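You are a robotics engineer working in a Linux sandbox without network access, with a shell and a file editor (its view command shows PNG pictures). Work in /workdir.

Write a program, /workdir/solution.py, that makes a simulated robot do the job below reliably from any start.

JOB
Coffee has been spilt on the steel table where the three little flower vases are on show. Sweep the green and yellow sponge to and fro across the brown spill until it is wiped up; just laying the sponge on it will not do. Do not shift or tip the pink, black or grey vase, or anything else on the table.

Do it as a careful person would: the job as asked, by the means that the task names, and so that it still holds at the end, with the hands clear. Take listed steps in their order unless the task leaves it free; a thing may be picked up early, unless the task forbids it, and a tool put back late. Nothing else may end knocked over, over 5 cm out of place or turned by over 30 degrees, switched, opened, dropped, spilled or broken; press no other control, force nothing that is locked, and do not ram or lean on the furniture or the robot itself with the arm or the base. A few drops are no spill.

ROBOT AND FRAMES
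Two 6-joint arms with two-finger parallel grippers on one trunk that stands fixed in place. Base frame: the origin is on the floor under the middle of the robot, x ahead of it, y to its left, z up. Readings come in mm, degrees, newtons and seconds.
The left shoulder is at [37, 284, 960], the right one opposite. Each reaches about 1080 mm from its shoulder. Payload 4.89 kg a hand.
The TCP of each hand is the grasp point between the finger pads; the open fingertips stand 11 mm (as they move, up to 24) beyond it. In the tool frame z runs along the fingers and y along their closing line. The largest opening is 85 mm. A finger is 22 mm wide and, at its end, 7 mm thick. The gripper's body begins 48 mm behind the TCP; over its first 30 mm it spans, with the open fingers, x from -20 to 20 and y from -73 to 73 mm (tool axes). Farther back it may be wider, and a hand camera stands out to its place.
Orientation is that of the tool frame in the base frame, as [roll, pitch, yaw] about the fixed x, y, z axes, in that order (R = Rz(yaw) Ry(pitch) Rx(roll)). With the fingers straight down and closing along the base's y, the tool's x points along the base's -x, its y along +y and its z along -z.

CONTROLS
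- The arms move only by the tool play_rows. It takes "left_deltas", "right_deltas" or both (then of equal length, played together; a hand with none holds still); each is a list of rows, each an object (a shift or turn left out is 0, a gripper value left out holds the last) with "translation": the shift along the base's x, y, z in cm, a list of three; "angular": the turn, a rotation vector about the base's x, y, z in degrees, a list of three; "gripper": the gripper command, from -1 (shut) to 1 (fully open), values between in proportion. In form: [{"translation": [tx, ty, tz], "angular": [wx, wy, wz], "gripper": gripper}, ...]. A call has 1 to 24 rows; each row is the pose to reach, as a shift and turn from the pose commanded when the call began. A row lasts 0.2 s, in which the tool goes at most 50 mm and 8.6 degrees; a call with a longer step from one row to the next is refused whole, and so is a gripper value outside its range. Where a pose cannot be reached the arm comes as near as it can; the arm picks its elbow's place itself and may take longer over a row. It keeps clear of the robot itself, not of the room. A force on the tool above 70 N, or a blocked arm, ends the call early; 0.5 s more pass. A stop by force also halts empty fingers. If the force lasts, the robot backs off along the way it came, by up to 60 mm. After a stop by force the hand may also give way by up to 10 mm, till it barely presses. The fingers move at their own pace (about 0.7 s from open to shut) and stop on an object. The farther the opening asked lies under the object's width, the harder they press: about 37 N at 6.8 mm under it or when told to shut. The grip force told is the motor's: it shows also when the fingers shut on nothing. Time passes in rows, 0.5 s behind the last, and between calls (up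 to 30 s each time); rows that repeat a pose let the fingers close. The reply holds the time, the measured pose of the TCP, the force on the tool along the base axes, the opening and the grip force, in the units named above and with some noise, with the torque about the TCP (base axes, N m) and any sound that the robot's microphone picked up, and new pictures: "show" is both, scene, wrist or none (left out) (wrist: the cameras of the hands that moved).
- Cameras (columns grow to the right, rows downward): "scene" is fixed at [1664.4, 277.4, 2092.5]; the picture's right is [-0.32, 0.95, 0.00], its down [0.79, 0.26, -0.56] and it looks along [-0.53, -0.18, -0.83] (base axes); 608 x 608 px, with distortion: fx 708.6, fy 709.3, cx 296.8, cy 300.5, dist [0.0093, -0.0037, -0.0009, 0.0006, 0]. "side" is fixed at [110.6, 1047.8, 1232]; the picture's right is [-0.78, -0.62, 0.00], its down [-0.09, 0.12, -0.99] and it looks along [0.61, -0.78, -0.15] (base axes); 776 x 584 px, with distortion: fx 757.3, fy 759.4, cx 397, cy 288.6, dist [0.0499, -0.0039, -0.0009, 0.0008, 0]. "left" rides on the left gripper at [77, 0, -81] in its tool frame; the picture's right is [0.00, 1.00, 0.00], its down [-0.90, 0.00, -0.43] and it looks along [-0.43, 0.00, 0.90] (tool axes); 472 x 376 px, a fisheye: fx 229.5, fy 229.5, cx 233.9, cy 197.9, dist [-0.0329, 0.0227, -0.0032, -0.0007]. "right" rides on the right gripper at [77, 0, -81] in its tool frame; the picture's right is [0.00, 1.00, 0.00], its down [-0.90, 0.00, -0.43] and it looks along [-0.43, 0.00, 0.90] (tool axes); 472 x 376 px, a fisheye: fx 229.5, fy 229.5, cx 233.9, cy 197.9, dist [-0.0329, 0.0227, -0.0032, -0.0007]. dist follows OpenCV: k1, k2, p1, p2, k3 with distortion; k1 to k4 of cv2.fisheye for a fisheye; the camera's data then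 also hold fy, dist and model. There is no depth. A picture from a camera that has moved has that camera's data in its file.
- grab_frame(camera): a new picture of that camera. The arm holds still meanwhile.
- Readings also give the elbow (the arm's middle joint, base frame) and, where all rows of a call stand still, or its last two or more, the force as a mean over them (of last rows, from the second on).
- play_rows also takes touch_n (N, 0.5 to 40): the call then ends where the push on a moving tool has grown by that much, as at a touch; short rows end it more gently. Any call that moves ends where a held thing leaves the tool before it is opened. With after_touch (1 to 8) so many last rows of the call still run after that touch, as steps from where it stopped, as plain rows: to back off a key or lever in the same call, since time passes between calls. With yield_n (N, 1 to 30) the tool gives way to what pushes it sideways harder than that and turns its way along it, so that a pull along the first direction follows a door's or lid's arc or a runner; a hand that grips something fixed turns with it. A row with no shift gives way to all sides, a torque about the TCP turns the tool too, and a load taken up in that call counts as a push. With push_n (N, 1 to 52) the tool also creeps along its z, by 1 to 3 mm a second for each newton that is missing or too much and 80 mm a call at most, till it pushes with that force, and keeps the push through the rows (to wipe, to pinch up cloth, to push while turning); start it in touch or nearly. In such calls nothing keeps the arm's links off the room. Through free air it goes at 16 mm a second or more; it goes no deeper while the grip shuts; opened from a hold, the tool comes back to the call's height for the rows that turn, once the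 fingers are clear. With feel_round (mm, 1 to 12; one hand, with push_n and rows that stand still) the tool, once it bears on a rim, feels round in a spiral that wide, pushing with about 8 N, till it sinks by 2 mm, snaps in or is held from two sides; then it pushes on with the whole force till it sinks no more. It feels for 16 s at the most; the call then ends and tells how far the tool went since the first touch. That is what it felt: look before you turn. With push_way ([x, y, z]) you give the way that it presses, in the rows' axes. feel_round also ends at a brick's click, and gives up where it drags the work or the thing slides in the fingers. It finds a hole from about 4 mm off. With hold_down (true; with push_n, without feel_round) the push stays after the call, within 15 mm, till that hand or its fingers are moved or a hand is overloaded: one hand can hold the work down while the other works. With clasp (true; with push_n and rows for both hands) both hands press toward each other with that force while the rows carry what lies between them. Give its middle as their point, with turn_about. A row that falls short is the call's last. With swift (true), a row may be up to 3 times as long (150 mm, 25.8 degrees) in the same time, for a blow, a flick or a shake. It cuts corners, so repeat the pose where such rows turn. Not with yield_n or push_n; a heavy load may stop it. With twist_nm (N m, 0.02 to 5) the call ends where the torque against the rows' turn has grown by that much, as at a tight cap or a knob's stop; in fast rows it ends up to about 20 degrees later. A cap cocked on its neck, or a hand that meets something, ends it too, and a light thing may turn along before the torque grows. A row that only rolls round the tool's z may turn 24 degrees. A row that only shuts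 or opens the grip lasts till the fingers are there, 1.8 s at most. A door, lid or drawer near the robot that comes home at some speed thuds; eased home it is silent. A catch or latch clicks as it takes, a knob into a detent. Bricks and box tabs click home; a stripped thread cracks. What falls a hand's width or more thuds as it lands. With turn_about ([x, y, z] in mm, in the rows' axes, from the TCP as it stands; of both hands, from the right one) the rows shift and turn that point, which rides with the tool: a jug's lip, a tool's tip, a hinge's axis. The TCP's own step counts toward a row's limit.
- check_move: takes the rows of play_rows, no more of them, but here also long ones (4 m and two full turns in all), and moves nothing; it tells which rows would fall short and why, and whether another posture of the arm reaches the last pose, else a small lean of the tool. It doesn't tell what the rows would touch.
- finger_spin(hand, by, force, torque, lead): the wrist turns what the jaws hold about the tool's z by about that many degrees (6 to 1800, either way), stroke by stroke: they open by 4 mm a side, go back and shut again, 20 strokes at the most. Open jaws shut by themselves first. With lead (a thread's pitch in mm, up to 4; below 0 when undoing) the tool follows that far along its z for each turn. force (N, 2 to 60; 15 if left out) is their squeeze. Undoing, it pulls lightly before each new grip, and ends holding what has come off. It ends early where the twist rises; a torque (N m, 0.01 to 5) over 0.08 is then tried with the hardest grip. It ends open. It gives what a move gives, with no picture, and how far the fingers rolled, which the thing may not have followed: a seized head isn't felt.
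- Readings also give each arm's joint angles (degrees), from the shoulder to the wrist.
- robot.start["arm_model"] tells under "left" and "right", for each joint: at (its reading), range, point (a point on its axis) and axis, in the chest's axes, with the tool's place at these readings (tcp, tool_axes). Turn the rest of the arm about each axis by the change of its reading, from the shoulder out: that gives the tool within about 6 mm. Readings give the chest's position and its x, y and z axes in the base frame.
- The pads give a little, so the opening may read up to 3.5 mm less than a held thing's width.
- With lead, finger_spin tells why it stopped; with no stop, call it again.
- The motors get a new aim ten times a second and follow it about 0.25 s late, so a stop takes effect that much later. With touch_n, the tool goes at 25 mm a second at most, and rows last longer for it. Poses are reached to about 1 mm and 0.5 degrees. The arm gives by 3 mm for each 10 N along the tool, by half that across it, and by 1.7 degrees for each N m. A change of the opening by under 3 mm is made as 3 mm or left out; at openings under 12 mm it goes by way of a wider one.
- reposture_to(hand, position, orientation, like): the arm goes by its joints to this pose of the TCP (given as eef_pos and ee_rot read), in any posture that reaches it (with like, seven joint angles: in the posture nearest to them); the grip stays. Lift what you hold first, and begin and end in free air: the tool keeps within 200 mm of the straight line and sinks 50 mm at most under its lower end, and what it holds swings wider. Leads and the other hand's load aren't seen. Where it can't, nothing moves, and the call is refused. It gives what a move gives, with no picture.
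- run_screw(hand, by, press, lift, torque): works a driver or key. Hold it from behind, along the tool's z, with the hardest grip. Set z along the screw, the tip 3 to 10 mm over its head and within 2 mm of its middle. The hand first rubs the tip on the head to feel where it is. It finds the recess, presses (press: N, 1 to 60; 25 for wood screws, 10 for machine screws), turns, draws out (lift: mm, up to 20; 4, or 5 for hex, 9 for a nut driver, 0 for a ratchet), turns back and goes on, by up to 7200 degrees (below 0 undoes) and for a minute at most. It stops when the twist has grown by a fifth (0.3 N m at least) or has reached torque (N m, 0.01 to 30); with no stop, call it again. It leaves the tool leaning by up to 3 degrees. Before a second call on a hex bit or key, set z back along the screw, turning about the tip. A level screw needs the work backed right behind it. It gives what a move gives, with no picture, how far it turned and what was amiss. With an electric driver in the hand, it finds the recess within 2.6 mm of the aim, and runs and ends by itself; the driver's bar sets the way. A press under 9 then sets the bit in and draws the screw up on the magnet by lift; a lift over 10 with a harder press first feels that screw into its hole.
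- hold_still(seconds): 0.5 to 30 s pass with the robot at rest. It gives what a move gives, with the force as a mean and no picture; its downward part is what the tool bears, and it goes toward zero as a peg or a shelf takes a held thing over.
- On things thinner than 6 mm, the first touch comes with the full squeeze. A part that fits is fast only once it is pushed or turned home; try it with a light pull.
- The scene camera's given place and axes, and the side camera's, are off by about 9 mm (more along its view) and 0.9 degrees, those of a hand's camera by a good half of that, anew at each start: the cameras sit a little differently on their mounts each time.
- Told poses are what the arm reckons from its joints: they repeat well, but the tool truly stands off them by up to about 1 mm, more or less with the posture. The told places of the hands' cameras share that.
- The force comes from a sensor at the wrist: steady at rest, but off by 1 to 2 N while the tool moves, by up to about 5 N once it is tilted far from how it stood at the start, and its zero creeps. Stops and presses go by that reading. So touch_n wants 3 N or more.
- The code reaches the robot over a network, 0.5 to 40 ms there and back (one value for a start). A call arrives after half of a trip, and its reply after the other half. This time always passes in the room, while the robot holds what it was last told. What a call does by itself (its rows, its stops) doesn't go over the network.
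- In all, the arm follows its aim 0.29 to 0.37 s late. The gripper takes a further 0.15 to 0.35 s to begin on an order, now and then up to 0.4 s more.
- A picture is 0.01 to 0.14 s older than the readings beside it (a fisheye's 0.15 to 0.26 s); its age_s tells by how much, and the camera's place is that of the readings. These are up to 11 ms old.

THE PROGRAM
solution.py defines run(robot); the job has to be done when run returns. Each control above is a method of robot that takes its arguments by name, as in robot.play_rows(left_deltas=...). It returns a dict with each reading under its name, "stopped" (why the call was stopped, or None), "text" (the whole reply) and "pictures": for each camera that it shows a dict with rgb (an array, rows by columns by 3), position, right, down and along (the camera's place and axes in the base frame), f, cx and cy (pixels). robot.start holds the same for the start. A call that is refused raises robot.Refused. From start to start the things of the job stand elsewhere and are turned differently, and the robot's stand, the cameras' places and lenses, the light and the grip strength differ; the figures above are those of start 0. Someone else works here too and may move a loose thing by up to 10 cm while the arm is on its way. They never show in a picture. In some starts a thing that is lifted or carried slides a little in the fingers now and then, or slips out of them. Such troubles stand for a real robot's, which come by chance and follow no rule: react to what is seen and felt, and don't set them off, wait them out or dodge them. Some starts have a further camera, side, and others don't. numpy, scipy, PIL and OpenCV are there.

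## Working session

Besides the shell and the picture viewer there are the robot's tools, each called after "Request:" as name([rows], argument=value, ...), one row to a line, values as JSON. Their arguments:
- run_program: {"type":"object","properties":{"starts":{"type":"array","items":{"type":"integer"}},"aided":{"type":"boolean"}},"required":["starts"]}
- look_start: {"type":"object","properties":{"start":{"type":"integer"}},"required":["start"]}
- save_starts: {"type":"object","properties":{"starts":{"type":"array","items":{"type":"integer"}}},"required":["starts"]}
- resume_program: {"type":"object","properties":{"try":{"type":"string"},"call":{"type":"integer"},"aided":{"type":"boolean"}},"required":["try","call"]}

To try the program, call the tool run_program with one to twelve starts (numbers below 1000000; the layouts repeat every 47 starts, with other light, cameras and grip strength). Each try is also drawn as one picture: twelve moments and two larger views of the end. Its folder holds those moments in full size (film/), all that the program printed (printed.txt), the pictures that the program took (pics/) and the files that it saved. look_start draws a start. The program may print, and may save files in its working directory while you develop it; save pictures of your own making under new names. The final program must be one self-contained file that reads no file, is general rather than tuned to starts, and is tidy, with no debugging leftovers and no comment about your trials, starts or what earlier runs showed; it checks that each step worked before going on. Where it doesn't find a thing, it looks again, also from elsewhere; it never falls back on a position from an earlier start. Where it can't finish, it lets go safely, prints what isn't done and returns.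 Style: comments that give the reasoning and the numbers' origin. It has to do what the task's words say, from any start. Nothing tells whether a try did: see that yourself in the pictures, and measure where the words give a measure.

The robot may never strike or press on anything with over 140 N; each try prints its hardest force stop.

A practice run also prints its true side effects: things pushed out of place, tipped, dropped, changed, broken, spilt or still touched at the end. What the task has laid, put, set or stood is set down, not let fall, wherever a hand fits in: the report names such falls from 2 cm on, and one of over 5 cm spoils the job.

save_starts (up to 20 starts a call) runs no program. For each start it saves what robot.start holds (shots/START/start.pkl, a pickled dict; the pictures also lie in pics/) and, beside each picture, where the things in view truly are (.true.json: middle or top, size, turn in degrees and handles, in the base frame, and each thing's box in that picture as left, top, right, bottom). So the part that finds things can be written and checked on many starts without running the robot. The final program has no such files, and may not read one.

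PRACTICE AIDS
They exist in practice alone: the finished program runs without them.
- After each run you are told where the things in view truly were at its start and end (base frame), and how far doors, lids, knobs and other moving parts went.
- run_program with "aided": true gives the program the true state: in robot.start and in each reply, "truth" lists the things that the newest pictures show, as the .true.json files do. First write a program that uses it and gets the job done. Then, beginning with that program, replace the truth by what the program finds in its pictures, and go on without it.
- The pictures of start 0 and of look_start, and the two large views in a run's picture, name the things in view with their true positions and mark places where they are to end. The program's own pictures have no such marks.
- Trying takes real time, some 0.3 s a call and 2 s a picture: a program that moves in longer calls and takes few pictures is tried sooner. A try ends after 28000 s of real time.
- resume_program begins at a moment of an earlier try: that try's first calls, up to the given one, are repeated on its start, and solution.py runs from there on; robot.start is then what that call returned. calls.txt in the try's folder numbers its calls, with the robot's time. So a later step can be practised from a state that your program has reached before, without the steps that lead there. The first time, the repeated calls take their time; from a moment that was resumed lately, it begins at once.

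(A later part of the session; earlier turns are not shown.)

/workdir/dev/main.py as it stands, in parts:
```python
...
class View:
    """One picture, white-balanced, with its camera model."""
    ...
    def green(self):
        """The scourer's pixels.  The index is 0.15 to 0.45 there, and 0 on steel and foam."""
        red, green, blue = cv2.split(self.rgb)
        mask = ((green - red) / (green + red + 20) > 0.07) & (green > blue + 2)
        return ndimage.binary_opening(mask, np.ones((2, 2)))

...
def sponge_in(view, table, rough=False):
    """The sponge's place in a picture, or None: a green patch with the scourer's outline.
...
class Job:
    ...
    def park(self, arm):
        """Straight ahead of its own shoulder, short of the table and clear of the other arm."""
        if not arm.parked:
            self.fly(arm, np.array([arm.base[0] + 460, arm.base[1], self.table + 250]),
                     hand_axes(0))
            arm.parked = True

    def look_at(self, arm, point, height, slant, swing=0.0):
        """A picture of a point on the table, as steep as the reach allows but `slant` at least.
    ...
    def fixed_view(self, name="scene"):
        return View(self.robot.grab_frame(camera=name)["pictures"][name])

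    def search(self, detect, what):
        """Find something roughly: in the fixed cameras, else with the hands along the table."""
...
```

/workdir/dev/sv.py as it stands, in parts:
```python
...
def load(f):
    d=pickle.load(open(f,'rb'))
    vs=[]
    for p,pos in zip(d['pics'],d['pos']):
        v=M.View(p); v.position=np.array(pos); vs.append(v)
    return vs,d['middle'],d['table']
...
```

View /tmp/a.png

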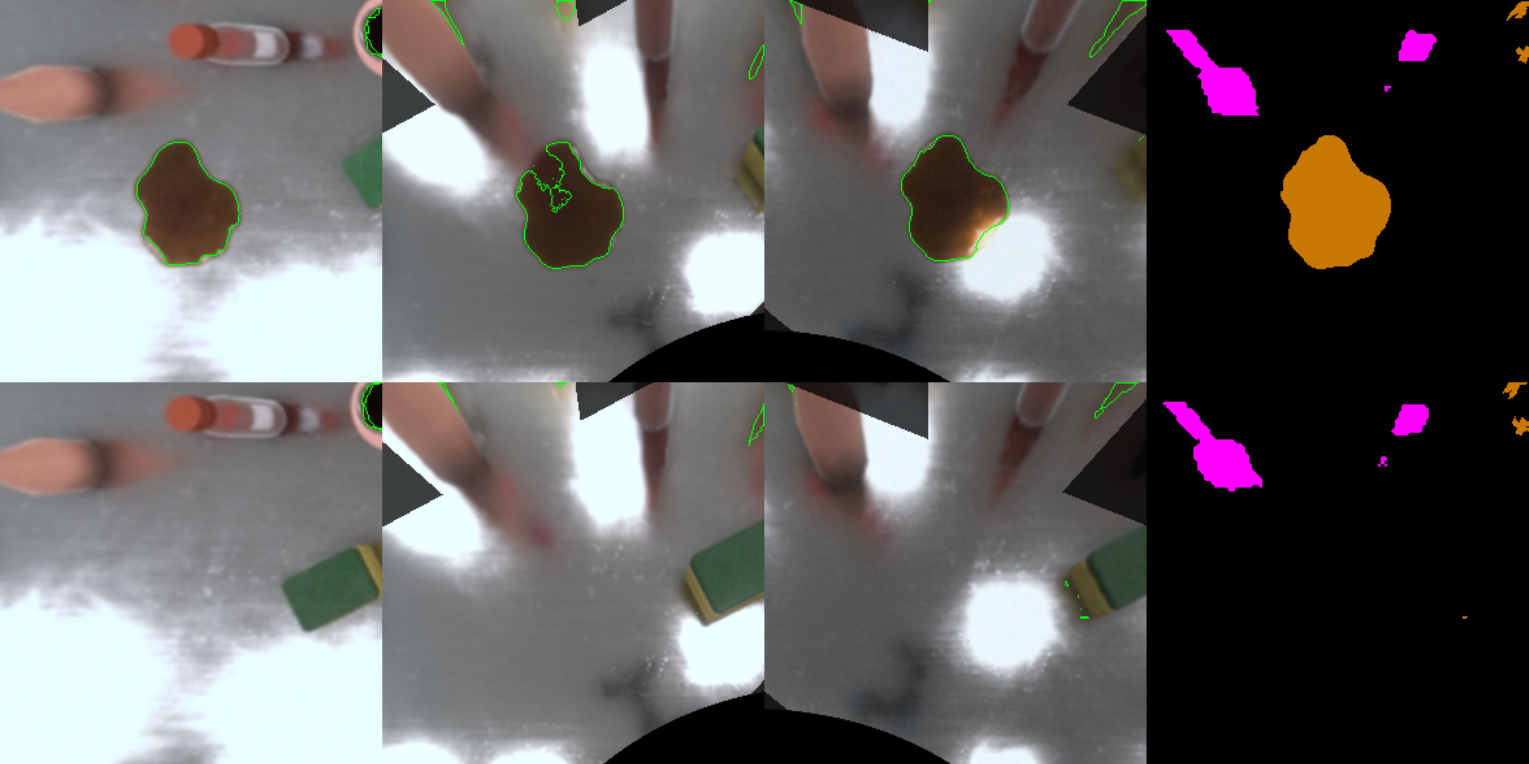

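```bash
cd /workdir; cat > dev/pic.py <<'EOF'
import json,numpy as np,sys
sys.path.insert(0,'/workdir/dev')
from PIL import Image
import main as M
def pic(f):
    j=json.load(open(f.replace('.png','.json')))
    j=dict(j); j['rgb']=np.array(Image.open(f).convert('RGB'))
    return j
def view(f): return M.View(pic(f))
EOF
cat runs/006_start31/pics/107_left.json; python - <<'EOF'
import sys; sys.path.insert(0,'/workdir/dev')
from pic import *
import cv2
t=[]
for f in ['006_start31/pics/039_left','006_start31/pics/107_left','006_start37/pics/039_left','006_start37/pics/047_left']:
    v=view('/workdir/runs/'+f+'.png'); im=v.rgb.clip(0,255).astype(np.uint8).copy()
    cs,_=cv2.findContours(v.green().astype(np.uint8),cv2.RETR_EXTERNAL,cv2.CHAIN_APPROX_NONE)
    cv2.drawContours(im,cs,-1,(255,0,255),1); t.append(cv2.resize(im,None,fx=1.6,fy=1.6))
    print(f,M.sponge_in(v,849.3),M.sponge_in(v,849.3,True))
Image.fromarray(np.vstack([np.hstack(t[:2]),np.hstack(t[2:])])).save('/tmp/a.png')
EOF
```

```text
{"position": [883.8, 4.7, 950.0], "right": [0.8866, 0.4627, -0.0009], "down": [0.1569, -0.2987, 0.9414], "along": [0.4352, -0.8347, -0.3374], "f": 229.5, "cx": 233.9, "cy": 197.9, "fy": 229.5, "dist": [-0.0329, 0.0227, -0.0032, -0.0007], "model": "fisheye", "age_s": 0.214}006_start31/pics/039_left [ 947.63799388 -110.53453602  117.77463   ] [ 947.63799388 -110.53453602  117.77463   ]
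006_start31/pics/107_left None [ 954.61193001 -120.05831731  117.62134839]
006_start37/pics/039_left None [ 884.24516168 -198.17367242  142.76222305]
006_start37/pics/047_left [ 884.3541063  -198.72202999  142.72602085] [ 884.3541063  -198.72202999  142.72602085]
```

View /tmp/a.png

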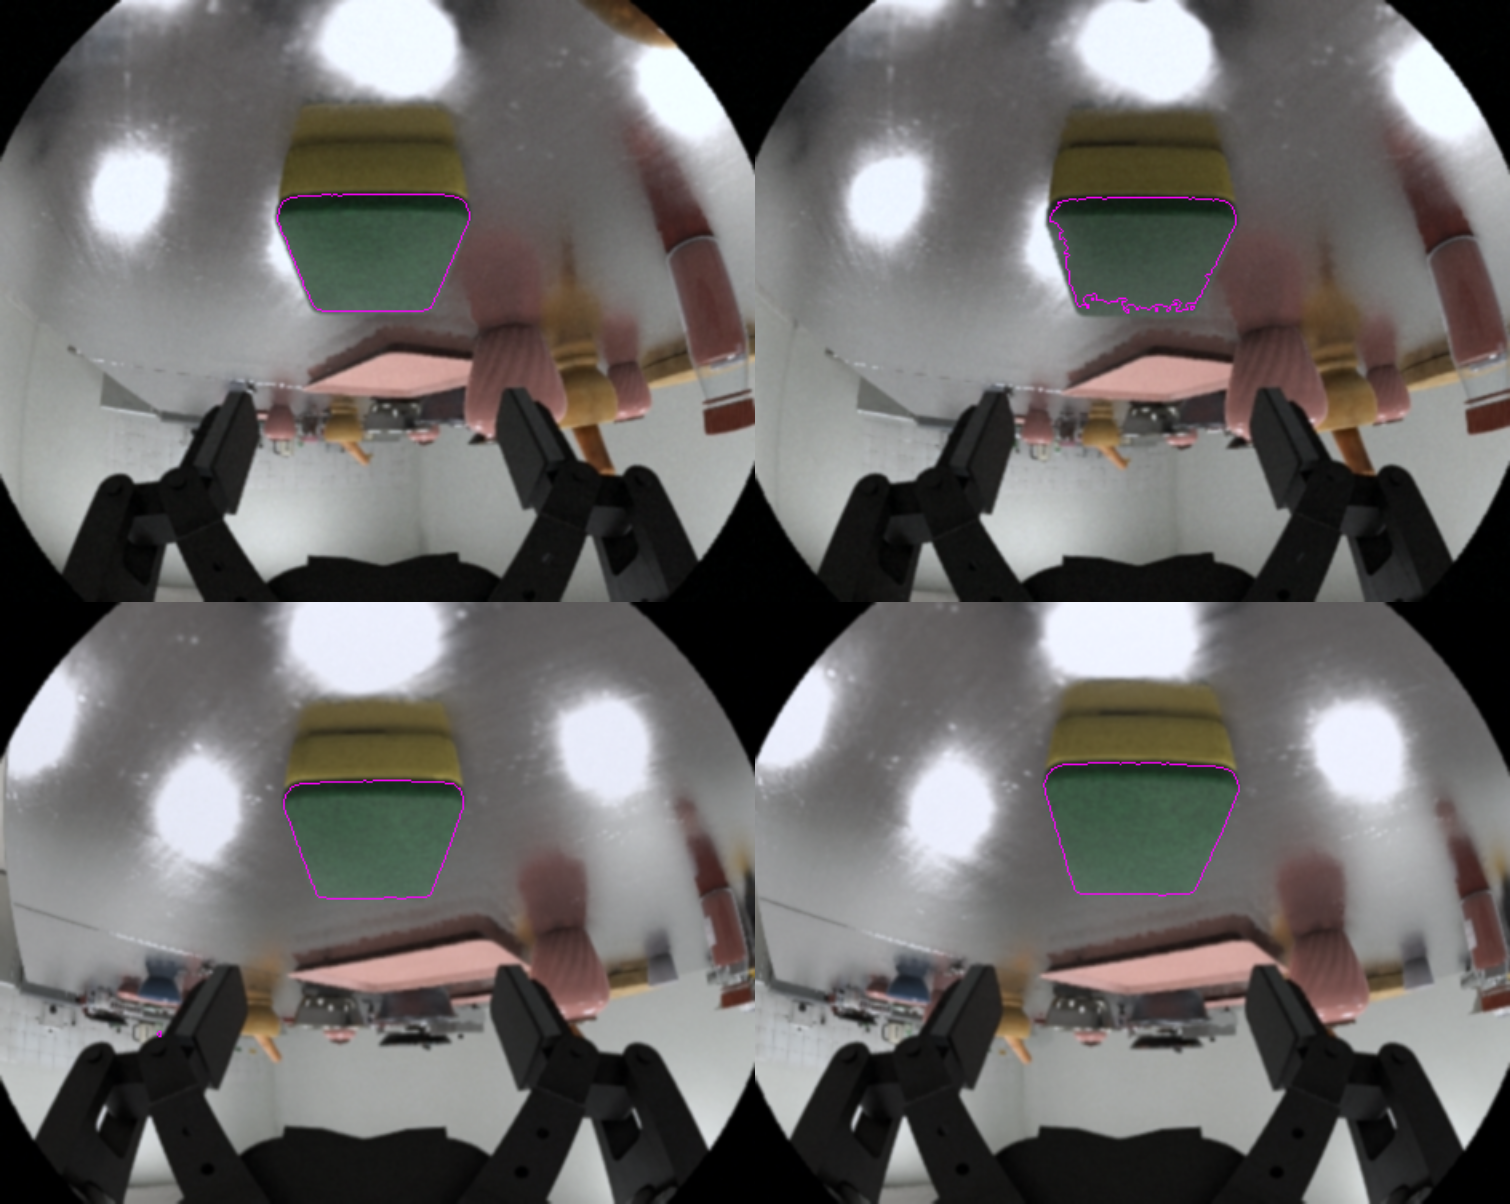

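```bash
cd /workdir; python - <<'EOF'
import sys; sys.path.insert(0,'/workdir/dev')
from pic import *
import cv2,glob
t=[]
fs=['006_start31/pics/039_left','006_start31/pics/107_left','006_start31/pics/103_right','006_start31/pics/086_left','006_start31/pics/094_scene','006_start37/pics/130_right']
for f in fs:
    v=view('/workdir/runs/'+f+'.png'); r,g,b=cv2.split(v.rgb)
    i1=(g-r)/(g+r+20); i2=(2*g-r-b)/(2*g+r+b+40)
    a=np.hstack([np.clip(i1/0.2,0,1),np.clip(i2/0.2,0,1)])
    a=cv2.applyColorMap((a*255).astype(np.uint8),cv2.COLORMAP_JET)[...,::-1]
    a=np.hstack([v.rgb.clip(0,255).astype(np.uint8),a])
    t.append(cv2.resize(a,(780,208)))
Image.fromarray(np.vstack([np.hstack(t[i:i+2]) for i in (0,2,4)])).save('/tmp/a.png')
EOF
```

```text
(no output)
```

View /tmp/a.png

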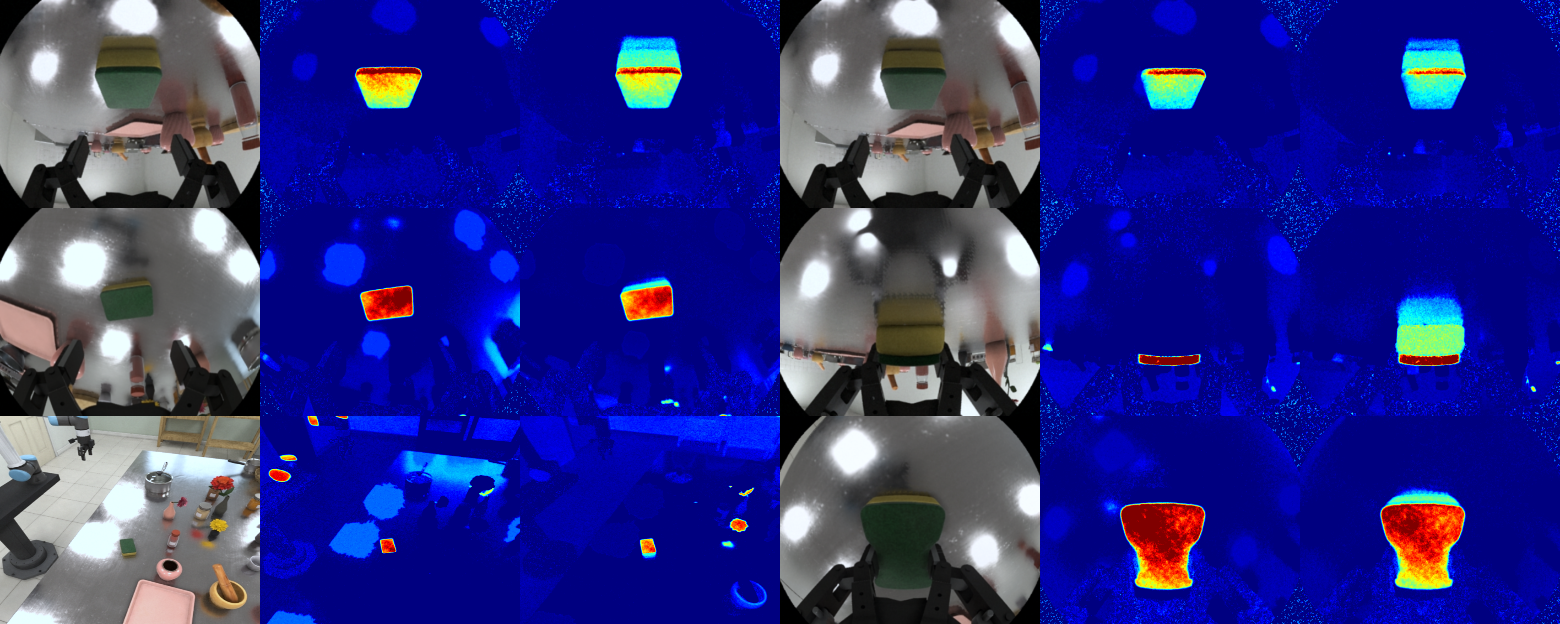

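```bash
cd /workdir; cat dev/t1.py; cat dev/geo.py | head -40; python dev/sv.py /tmp/b.png runs/006_start1/survey*.pkl runs/006_start9/survey*.pkl
```

```text
import sys,time
from geo import load,truth,np
from kin0 import sponge
import main as M
for s in range(47):
    d=load(s); c,yaw=sponge(s)
    out=f'{s:2d}'
    for cam in ('scene','side','left','right'):
        V=M.View(d['pictures'][cam]); p=M.sponge_in(V,850)
        out+=f' |{cam[:2]} '+('      -       ' if p is None else '%4.0f %4.0f %4.0f'%(*(p[:2]-c),M.wrapped(p[2]-yaw,180)))
    print(out)
import pickle, json, numpy as np, cv2
def load(s): return pickle.load(open(f'/workdir/shots/{s}/start.pkl','rb'))
def truth(s): return json.load(open(f'/workdir/shots/{s}/pics/000_scene.true.json'))['things']
def project(cam,P):
    P=np.asarray(P,float); d=P-np.asarray(cam['position'])
    x=d@np.asarray(cam['right']); y=d@np.asarray(cam['down']); z=d@np.asarray(cam['along'])
    k=cam['dist']
    if cam['model']=='fisheye':
        r=np.hypot(x,y); th=np.arctan2(r,z); t2=th*th
        td=th*(1+t2*(k[0]+t2*(k[1]+t2*(k[2]+t2*k[3])))); s=td/np.maximum(r,1e-9)
        u,v=x*s,y*s; ok=th<1.2
    else:
        ok=z>1; z=np.maximum(z,1); a,b=x/z,y/z; r2=a*a+b*b; ok&=r2<2
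        g=1+r2*(k[0]+r2*(k[1]+r2*k[4]))
        u=a*g+2*k[2]*a*b+k[3]*(r2+2*a*a); v=b*g+k[2]*(r2+2*b*b)+2*k[3]*a*b
    return cam['f']*u+cam['cx'],cam['fy']*v+cam['cy'],ok
def ortho(cam,x0,x1,y0,y1,z=850,res=1.0):
    # rows: x descending, cols: y descending
    xs=np.arange(x1,x0,-res); ys=np.arange(y1,y0,-res)
    X,Y=np.meshgrid(xs,ys,indexing='ij')
    u,v,ok=project(cam,np.dstack([X,Y,np.full_like(X,z)]))
    u[~ok]=-10
    return cv2.remap(cam['rgb'],u.astype(np.float32),v.astype(np.float32),cv2.INTER_LINEAR)
runs/006_start1/survey0.pkl [989.40782123  41.05027933] 15390.0
runs/006_start1/survey1.pkl [1004.25825983   23.06541091] 0.0
runs/006_start9/survey0.pkl [889.9210823   14.89966178] 15817.5
runs/006_start9/survey1.pkl [898.79590449  28.64361626] 0.0
```

View /tmp/b.png

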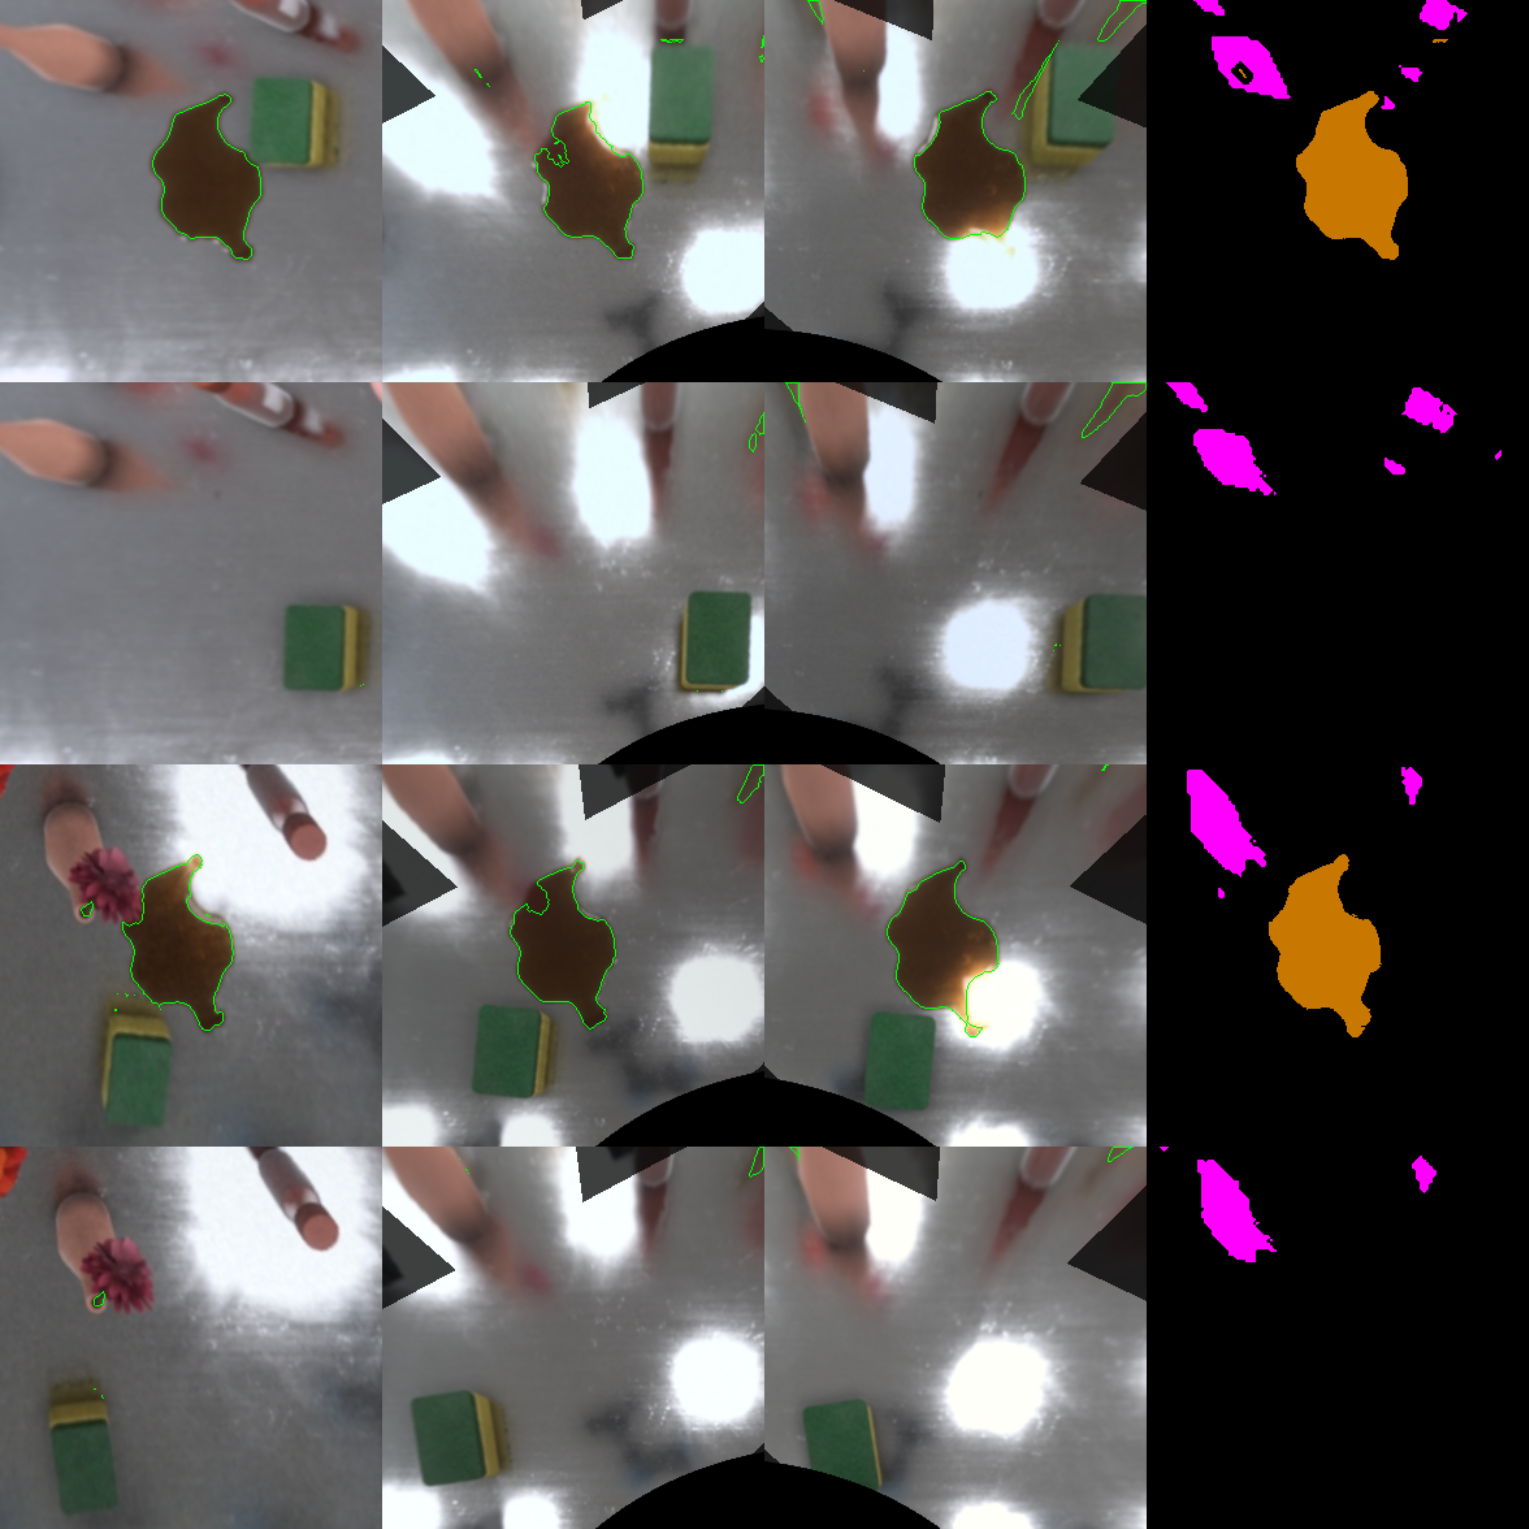

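```bash
cd /workdir; cat > dev/collect.py <<'EOF'

import pickle as _pk
def run(robot):
    job=Job(robot)
    job.spill=job.search(spill_in,'spill')
    vs=[job.fixed_view()]
    L,R=job.arms
    vs.append(job.look_at(R,job.spill,200,45,25))
    vs.append(job.look_at(R,job.spill,200,30))
    vs.append(job.look_at(L,job.spill,200,45,-40))
    vs.append(job.look_at(L,job.spill,200,30))
    job.park(L)
    _pk.dump(dict(pics=[v.picture for v in vs],middle=job.spill),open('views.pkl','wb'))
EOF
cat dev/main.py dev/collect.py > solution.py
```

```text
(no output)
```

Request:
run_program(starts=[47,48,49,50,51,52,53,54,55,56,57,58])

```text
start 47: the program ran to its end; ended at 22 s after 14 calls; force stops 0; side effects: sponge was laid on the spill, not wiped over it; picture: runs/007_start47/film.png
truly, at the start (base frame, mm): sponge middle [750.0, -270.0, 866.0]; bud vase middle [1033.0, 200.0, 917.0], turned 0.0 degrees; bud vase middle [1277.0, 120.0, 892.0], turned 0.0 degrees; bud vase middle [1296.0, 330.0, 925.0], turned 0.0 degrees
truly, at the end (base frame, mm): sponge middle [750.0, -270.0, 866.0]; bud vase middle [1033.0, 200.0, 917.0], turned 0.0 degrees; bud vase middle [1277.0, 120.0, 892.0], turned 0.0 degrees; bud vase middle [1296.0, 330.0, 925.0], turned 0.0 degrees; saucepan lid middle [900.0, 517.0, 965.0], turned 90.0 degrees

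start 48: the program ran to its end; ended at 22 s after 14 calls; force stops 0; side effects: sponge was laid on the spill, not wiped over it; picture: runs/007_start48/film.png
truly, at the start (base frame, mm): sponge middle [1062.0, -76.0, 866.0]; bud vase middle [1133.0, 150.0, 917.0], turned 0.0 degrees; bud vase middle [1377.0, 70.0, 892.0], turned 0.0 degrees; bud vase middle [1396.0, 280.0, 925.0], turned 0.0 degrees
truly, at the end (base frame, mm): sponge middle [1062.0, -76.0, 866.0]; bud vase middle [1133.0, 150.0, 917.0], turned 0.0 degrees; bud vase middle [1377.0, 70.0, 892.0], turned 0.0 degrees; bud vase middle [1396.0, 280.0, 925.0], turned 0.0 degrees

start 49: the program ran to its end; ended at 21 s after 14 calls; force stops 0; side effects: sponge was laid on the spill, not wiped over it; picture: runs/007_start49/film.png
truly, at the start (base frame, mm): sponge middle [839.0, -160.0, 866.0]; bud vase middle [1133.0, 200.0, 917.0], turned 0.0 degrees; bud vase middle [1377.0, 120.0, 892.0], turned 0.0 degrees; bud vase middle [1396.0, 330.0, 925.0], turned 0.0 degrees
truly, at the end (base frame, mm): sponge middle [839.0, -160.0, 866.0]; bud vase middle [1133.0, 200.0, 917.0], turned 0.0 degrees; bud vase middle [1377.0, 120.0, 892.0], turned 0.0 degrees; bud vase middle [1396.0, 330.0, 925.0], turned 0.0 degrees

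start 50: the program ran to its end; ended at 24 s after 14 calls; force stops 0; side effects: sponge was laid on the spill, not wiped over it; picture: runs/007_start50/film.png
truly, at the start (base frame, mm): sponge middle [936.0, -105.0, 866.0]; bud vase middle [1083.0, 200.0, 917.0], turned 0.0 degrees; bud vase middle [1327.0, 120.0, 892.0], turned 0.0 degrees; bud vase middle [1346.0, 330.0, 925.0], turned 0.0 degrees
truly, at the end (base frame, mm): sponge middle [936.0, -105.0, 866.0]; bud vase middle [1083.0, 200.0, 917.0], turned 0.0 degrees; bud vase middle [1327.0, 120.0, 892.0], turned 0.0 degrees; bud vase middle [1346.0, 330.0, 925.0], turned 0.0 degrees

start 51: the program ran to its end; ended at 22 s after 14 calls; force stops 0; side effects: sponge was laid on the spill, not wiped over it; picture: runs/007_start51/film.png
truly, at the start (base frame, mm): sponge middle [838.0, -366.0, 866.0]; bud vase middle [1033.0, 150.0, 917.0], turned 0.0 degrees; bud vase middle [1277.0, 70.0, 892.0], turned 0.0 degrees; bud vase middle [1296.0, 280.0, 925.0], turned 0.0 degrees
truly, at the end (base frame, mm): sponge middle [838.0, -366.0, 866.0]; bud vase middle [1033.0, 150.0, 917.0], turned 0.0 degrees; bud vase middle [1277.0, 70.0, 892.0], turned 0.0 degrees; bud vase middle [1296.0, 280.0, 925.0], turned 0.0 degrees; saucepan lid middle [900.0, 467.0, 965.0], turned 90.0 degrees; saucepan middle [900.0, 550.0, 899.0], turned 90.0 degrees

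start 52: the program ran to its end; ended at 21 s after 14 calls; force stops 0; side effects: sponge was laid on the spill, not wiped over it; picture: runs/007_start52/film.png
truly, at the start (base frame, mm): sponge middle [728.0, -372.0, 866.0]; bud vase middle [1083.0, 150.0, 917.0], turned 0.0 degrees; bud vase middle [1327.0, 70.0, 892.0], turned 0.0 degrees; bud vase middle [1346.0, 280.0, 925.0], turned 0.0 degrees
truly, at the end (base frame, mm): sponge middle [728.0, -372.0, 866.0]; bud vase middle [1083.0, 150.0, 917.0], turned 0.0 degrees; bud vase middle [1327.0, 70.0, 892.0], turned 0.0 degrees; bud vase middle [1346.0, 280.0, 925.0], turned 0.0 degrees

start 53: the program ran to its end; ended at 21 s after 14 calls; force stops 0; side effects: sponge was laid on the spill, not wiped over it; picture: runs/007_start53/film.png
truly, at the start (base frame, mm): sponge middle [853.0, -271.0, 866.0]; bud vase middle [1033.0, 250.0, 917.0], turned 0.0 degrees; bud vase middle [1277.0, 170.0, 892.0], turned 0.0 degrees; bud vase middle [1296.0, 380.0, 925.0], turned 0.0 degrees
truly, at the end (base frame, mm): sponge middle [853.0, -271.0, 866.0]; bud vase middle [1033.0, 250.0, 917.0], turned 0.0 degrees; bud vase middle [1277.0, 170.0, 892.0], turned 0.0 degrees; bud vase middle [1296.0, 380.0, 925.0], turned 0.0 degrees; saucepan lid middle [900.0, 567.0, 965.0], turned 90.0 degrees

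start 54: the program ran to its end; ended at 22 s after 14 calls; force stops 0; side effects: sponge was laid on the spill, not wiped over it; picture: runs/007_start54/film.png
truly, at the start (base frame, mm): sponge middle [709.0, -336.0, 866.0]; bud vase middle [1033.0, 150.0, 917.0], turned 0.0 degrees; bud vase middle [1277.0, 70.0, 892.0], turned 0.0 degrees; bud vase middle [1296.0, 280.0, 925.0], turned 0.0 degrees
truly, at the end (base frame, mm): sponge middle [709.0, -336.0, 866.0]; bud vase middle [1033.0, 150.0, 917.0], turned 0.0 degrees; bud vase middle [1277.0, 70.0, 892.0], turned 0.0 degrees; bud vase middle [1296.0, 280.0, 925.0], turned 0.0 degrees; saucepan lid middle [900.0, 467.0, 965.0], turned 90.0 degrees; saucepan middle [900.0, 550.0, 899.0], turned 90.0 degrees

start 55: the program ran to its end; ended at 22 s after 14 calls; force stops 0; side effects: sponge was laid on the spill, not wiped over it; picture: runs/007_start55/film.png
truly, at the start (base frame, mm): sponge middle [799.0, 119.0, 866.0]; bud vase middle [1083.0, 250.0, 917.0], turned 0.0 degrees; bud vase middle [1327.0, 170.0, 892.0], turned 0.0 degrees; bud vase middle [1346.0, 380.0, 925.0], turned 0.0 degrees; saucepan lid middle [950.0, 567.0, 965.0], turned 90.0 degrees; saucepan middle [950.0, 650.0, 899.0], turned 90.0 degrees
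truly, at the end (base frame, mm): sponge middle [799.0, 119.0, 866.0]; bud vase middle [1083.0, 250.0, 917.0], turned 0.0 degrees; bud vase middle [1327.0, 170.0, 892.0], turned 0.0 degrees; bud vase middle [1346.0, 380.0, 925.0], turned 0.0 degrees

start 56: the program ran to its end; ended at 23 s after 14 calls; force stops 0; side effects: sponge was laid on the spill, not wiped over it; picture: runs/007_start56/film.png
truly, at the start (base frame, mm): sponge middle [772.0, 77.0, 866.0]; bud vase middle [1033.0, 150.0, 917.0], turned 0.0 degrees; bud vase middle [1277.0, 70.0, 892.0], turned 0.0 degrees; bud vase middle [1296.0, 280.0, 925.0], turned 0.0 degrees; saucepan lid middle [900.0, 467.0, 965.0], turned 90.0 degrees
truly, at the end (base frame, mm): sponge middle [772.0, 77.0, 866.0]; bud vase middle [1033.0, 150.0, 917.0], turned 0.0 degrees; bud vase middle [1277.0, 70.0, 892.0], turned 0.0 degrees; bud vase middle [1296.0, 280.0, 925.0], turned 0.0 degrees; saucepan lid middle [900.0, 467.0, 965.0], turned 90.0 degrees; saucepan middle [900.0, 550.0, 899.0], turned 90.0 degrees

start 57: the program ran to its end; ended at 21 s after 14 calls; force stops 0; side effects: sponge was laid on the spill, not wiped over it; picture: runs/007_start57/film.png
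truly, at the start (base frame, mm): sponge middle [851.0, -176.0, 866.0]; bud vase middle [1033.0, 150.0, 917.0], turned 0.0 degrees; bud vase middle [1277.0, 70.0, 892.0], turned 0.0 degrees; bud vase middle [1296.0, 280.0, 925.0], turned 0.0 degrees
truly, at the end (base frame, mm): sponge middle [851.0, -176.0, 866.0]; bud vase middle [1033.0, 150.0, 917.0], turned 0.0 degrees; bud vase middle [1277.0, 70.0, 892.0], turned 0.0 degrees; bud vase middle [1296.0, 280.0, 925.0], turned 0.0 degrees; saucepan lid middle [900.0, 467.0, 965.0], turned 90.0 degrees; saucepan middle [900.0, 550.0, 899.0], turned 90.0 degrees

start 58: the program ran to its end; ended at 23 s after 14 calls; force stops 0; side effects: sponge was laid on the spill, not wiped over it; picture: runs/007_start58/film.png
truly, at the start (base frame, mm): sponge middle [802.0, 97.0, 866.0]; bud vase middle [1083.0, 200.0, 917.0], turned 0.0 degrees; bud vase middle [1327.0, 120.0, 892.0], turned 0.0 degrees; bud vase middle [1346.0, 330.0, 925.0], turned 0.0 degrees
truly, at the end (base frame, mm): sponge middle [802.0, 97.0, 866.0]; bud vase middle [1083.0, 200.0, 917.0], turned 0.0 degrees; bud vase middle [1327.0, 120.0, 892.0], turned 0.0 degrees; bud vase middle [1346.0, 330.0, 925.0], turned 0.0 degrees
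```

Request:
run_program(starts=[59,60,61,62,63,64,65,66,67,68,69,70])

```text
start 59: the program ran to its end; ended at 21 s after 14 calls; force stops 0; side effects: sponge was laid on the spill, not wiped over it; picture: runs/008_start59/film.png
truly, at the start (base frame, mm): sponge middle [859.0, -96.0, 866.0]; bud vase middle [1083.0, 250.0, 917.0], turned 0.0 degrees; bud vase middle [1327.0, 170.0, 892.0], turned 0.0 degrees; bud vase middle [1346.0, 380.0, 925.0], turned 0.0 degrees
truly, at the end (base frame, mm): sponge middle [859.0, -96.0, 866.0]; bud vase middle [1083.0, 250.0, 917.0], turned 0.0 degrees; bud vase middle [1327.0, 170.0, 892.0], turned 0.0 degrees; bud vase middle [1346.0, 380.0, 925.0], turned 0.0 degrees

start 60: the program ran to its end; ended at 22 s after 14 calls; force stops 0; side effects: sponge was laid on the spill, not wiped over it; picture: runs/008_start60/film.png
truly, at the start (base frame, mm): sponge middle [926.0, -322.0, 866.0]; bud vase middle [1083.0, 150.0, 917.0], turned 0.0 degrees; bud vase middle [1327.0, 70.0, 892.0], turned 0.0 degrees; bud vase middle [1346.0, 280.0, 925.0], turned 0.0 degrees
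truly, at the end (base frame, mm): sponge middle [926.0, -322.0, 866.0]; bud vase middle [1083.0, 150.0, 917.0], turned 0.0 degrees; bud vase middle [1327.0, 70.0, 892.0], turned 0.0 degrees; bud vase middle [1346.0, 280.0, 925.0], turned 0.0 degrees

start 61: the program ran to its end; ended at 21 s after 14 calls; force stops 0; side effects: sponge was laid on the spill, not wiped over it; picture: runs/008_start61/film.png
truly, at the start (base frame, mm): sponge middle [938.0, -99.0, 866.0]; bud vase middle [1133.0, 200.0, 917.0], turned 0.0 degrees; bud vase middle [1377.0, 120.0, 892.0], turned 0.0 degrees; bud vase middle [1396.0, 330.0, 925.0], turned 0.0 degrees
truly, at the end (base frame, mm): sponge middle [938.0, -99.0, 866.0]; bud vase middle [1133.0, 200.0, 917.0], turned 0.0 degrees; bud vase middle [1377.0, 120.0, 892.0], turned 0.0 degrees; bud vase middle [1396.0, 330.0, 925.0], turned 0.0 degrees

start 62: the program ran to its end; ended at 21 s after 14 calls; force stops 0; side effects: sponge was laid on the spill, not wiped over it; picture: runs/008_start62/film.png
truly, at the start (base frame, mm): sponge middle [723.0, -8.0, 866.0]; bud vase middle [1083.0, 150.0, 917.0], turned 0.0 degrees; bud vase middle [1327.0, 70.0, 892.0], turned 0.0 degrees; bud vase middle [1346.0, 280.0, 925.0], turned 0.0 degrees
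truly, at the end (base frame, mm): sponge middle [723.0, -8.0, 866.0]; bud vase middle [1083.0, 150.0, 917.0], turned 0.0 degrees; bud vase middle [1327.0, 70.0, 892.0], turned 0.0 degrees; bud vase middle [1346.0, 280.0, 925.0], turned 0.0 degrees

start 63: the program ran to its end; ended at 23 s after 14 calls; force stops 0; side effects: sponge was laid on the spill, not wiped over it; picture: runs/008_start63/film.png
truly, at the start (base frame, mm): sponge middle [804.0, -297.0, 866.0]; bud vase middle [1133.0, 250.0, 917.0], turned 0.0 degrees; bud vase middle [1377.0, 170.0, 892.0], turned 0.0 degrees; bud vase middle [1396.0, 380.0, 925.0], turned 0.0 degrees
truly, at the end (base frame, mm): sponge middle [804.0, -297.0, 866.0]; bud vase middle [1133.0, 250.0, 917.0], turned 0.0 degrees; bud vase middle [1377.0, 170.0, 892.0], turned 0.0 degrees; bud vase middle [1396.0, 380.0, 925.0], turned 0.0 degrees

start 64: the program ran to its end; ended at 24 s after 14 calls; force stops 0; side effects: sponge was laid on the spill, not wiped over it; picture: runs/008_start64/film.png
truly, at the start (base frame, mm): sponge middle [829.0, -12.0, 866.0]; bud vase middle [1133.0, 250.0, 917.0], turned 0.0 degrees; bud vase middle [1377.0, 170.0, 892.0], turned 0.0 degrees; bud vase middle [1396.0, 380.0, 925.0], turned 0.0 degrees
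truly, at the end (base frame, mm): sponge middle [829.0, -12.0, 866.0]; bud vase middle [1133.0, 250.0, 917.0], turned 0.0 degrees; bud vase middle [1377.0, 170.0, 892.0], turned 0.0 degrees; bud vase middle [1396.0, 380.0, 925.0], turned 0.0 degrees

start 65: the program ran to its end; ended at 23 s after 14 calls; force stops 0; side effects: sponge was laid on the spill, not wiped over it; picture: runs/008_start65/film.png
truly, at the start (base frame, mm): sponge middle [715.0, -96.0, 866.0]; bud vase middle [1033.0, 200.0, 917.0], turned 0.0 degrees; bud vase middle [1277.0, 120.0, 892.0], turned 0.0 degrees; bud vase middle [1296.0, 330.0, 925.0], turned 0.0 degrees
truly, at the end (base frame, mm): sponge middle [715.0, -96.0, 866.0]; bud vase middle [1033.0, 200.0, 917.0], turned 0.0 degrees; bud vase middle [1277.0, 120.0, 892.0], turned 0.0 degrees; bud vase middle [1296.0, 330.0, 925.0], turned 0.0 degrees; saucepan lid middle [900.0, 517.0, 965.0], turned 90.0 degrees

start 66: the program ran to its end; ended at 22 s after 14 calls; force stops 0; side effects: sponge was laid on the spill, not wiped over it; picture: runs/008_start66/film.png
truly, at the start (base frame, mm): sponge middle [899.0, -401.0, 866.0]; bud vase middle [1083.0, 150.0, 917.0], turned 0.0 degrees; bud vase middle [1327.0, 70.0, 892.0], turned 0.0 degrees; bud vase middle [1346.0, 280.0, 925.0], turned 0.0 degrees
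truly, at the end (base frame, mm): sponge middle [899.0, -401.0, 866.0]; bud vase middle [1083.0, 150.0, 917.0], turned 0.0 degrees; bud vase middle [1327.0, 70.0, 892.0], turned 0.0 degrees; bud vase middle [1346.0, 280.0, 925.0], turned 0.0 degrees

start 67: the program ran to its end; ended at 20 s after 14 calls; force stops 0; side effects: sponge was laid on the spill, not wiped over it; picture: runs/008_start67/film.png
truly, at the start (base frame, mm): sponge middle [744.0, -328.0, 866.0]; bud vase middle [1033.0, 150.0, 917.0], turned 0.0 degrees; bud vase middle [1277.0, 70.0, 892.0], turned 0.0 degrees; bud vase middle [1296.0, 280.0, 925.0], turned 0.0 degrees
truly, at the end (base frame, mm): sponge middle [744.0, -328.0, 866.0]; bud vase middle [1033.0, 150.0, 917.0], turned 0.0 degrees; bud vase middle [1277.0, 70.0, 892.0], turned 0.0 degrees; bud vase middle [1296.0, 280.0, 925.0], turned 0.0 degrees; saucepan lid middle [900.0, 467.0, 965.0], turned 90.0 degrees; saucepan middle [900.0, 550.0, 899.0], turned 90.0 degrees

start 68: the program ran to its end; ended at 22 s after 14 calls; force stops 0; side effects: sponge was laid on the spill, not wiped over it; picture: runs/008_start68/film.png
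truly, at the start (base frame, mm): sponge middle [962.0, -214.0, 866.0]; bud vase middle [1083.0, 200.0, 917.0], turned 0.0 degrees; bud vase middle [1327.0, 120.0, 892.0], turned 0.0 degrees; bud vase middle [1346.0, 330.0, 925.0], turned 0.0 degrees
truly, at the end (base frame, mm): sponge middle [962.0, -214.0, 866.0]; bud vase middle [1083.0, 200.0, 917.0], turned 0.0 degrees; bud vase middle [1327.0, 120.0, 892.0], turned 0.0 degrees; bud vase middle [1346.0, 330.0, 925.0], turned 0.0 degrees

start 69: the program ran to its end; ended at 23 s after 14 calls; force stops 0; side effects: sponge was laid on the spill, not wiped over it; picture: runs/008_start69/film.png
truly, at the start (base frame, mm): sponge middle [965.0, -124.0, 866.0]; bud vase middle [1133.0, 150.0, 917.0], turned 0.0 degrees; bud vase middle [1377.0, 70.0, 892.0], turned 0.0 degrees; bud vase middle [1396.0, 280.0, 925.0], turned 0.0 degrees
truly, at the end (base frame, mm): sponge middle [965.0, -124.0, 866.0]; bud vase middle [1133.0, 150.0, 917.0], turned 0.0 degrees; bud vase middle [1377.0, 70.0, 892.0], turned 0.0 degrees; bud vase middle [1396.0, 280.0, 925.0], turned 0.0 degrees

start 70: the program ran to its end; ended at 21 s after 14 calls; force stops 0; side effects: sponge was laid on the spill, not wiped over it; picture: runs/008_start70/film.png
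truly, at the start (base frame, mm): sponge middle [841.0, -277.0, 866.0]; bud vase middle [1083.0, 200.0, 917.0], turned 0.0 degrees; bud vase middle [1327.0, 120.0, 892.0], turned 0.0 degrees; bud vase middle [1346.0, 330.0, 925.0], turned 0.0 degrees
truly, at the end (base frame, mm): sponge middle [841.0, -277.0, 866.0]; bud vase middle [1083.0, 200.0, 917.0], turned 0.0 degrees; bud vase middle [1327.0, 120.0, 892.0], turned 0.0 degrees; bud vase middle [1346.0, 330.0, 925.0], turned 0.0 degrees
```

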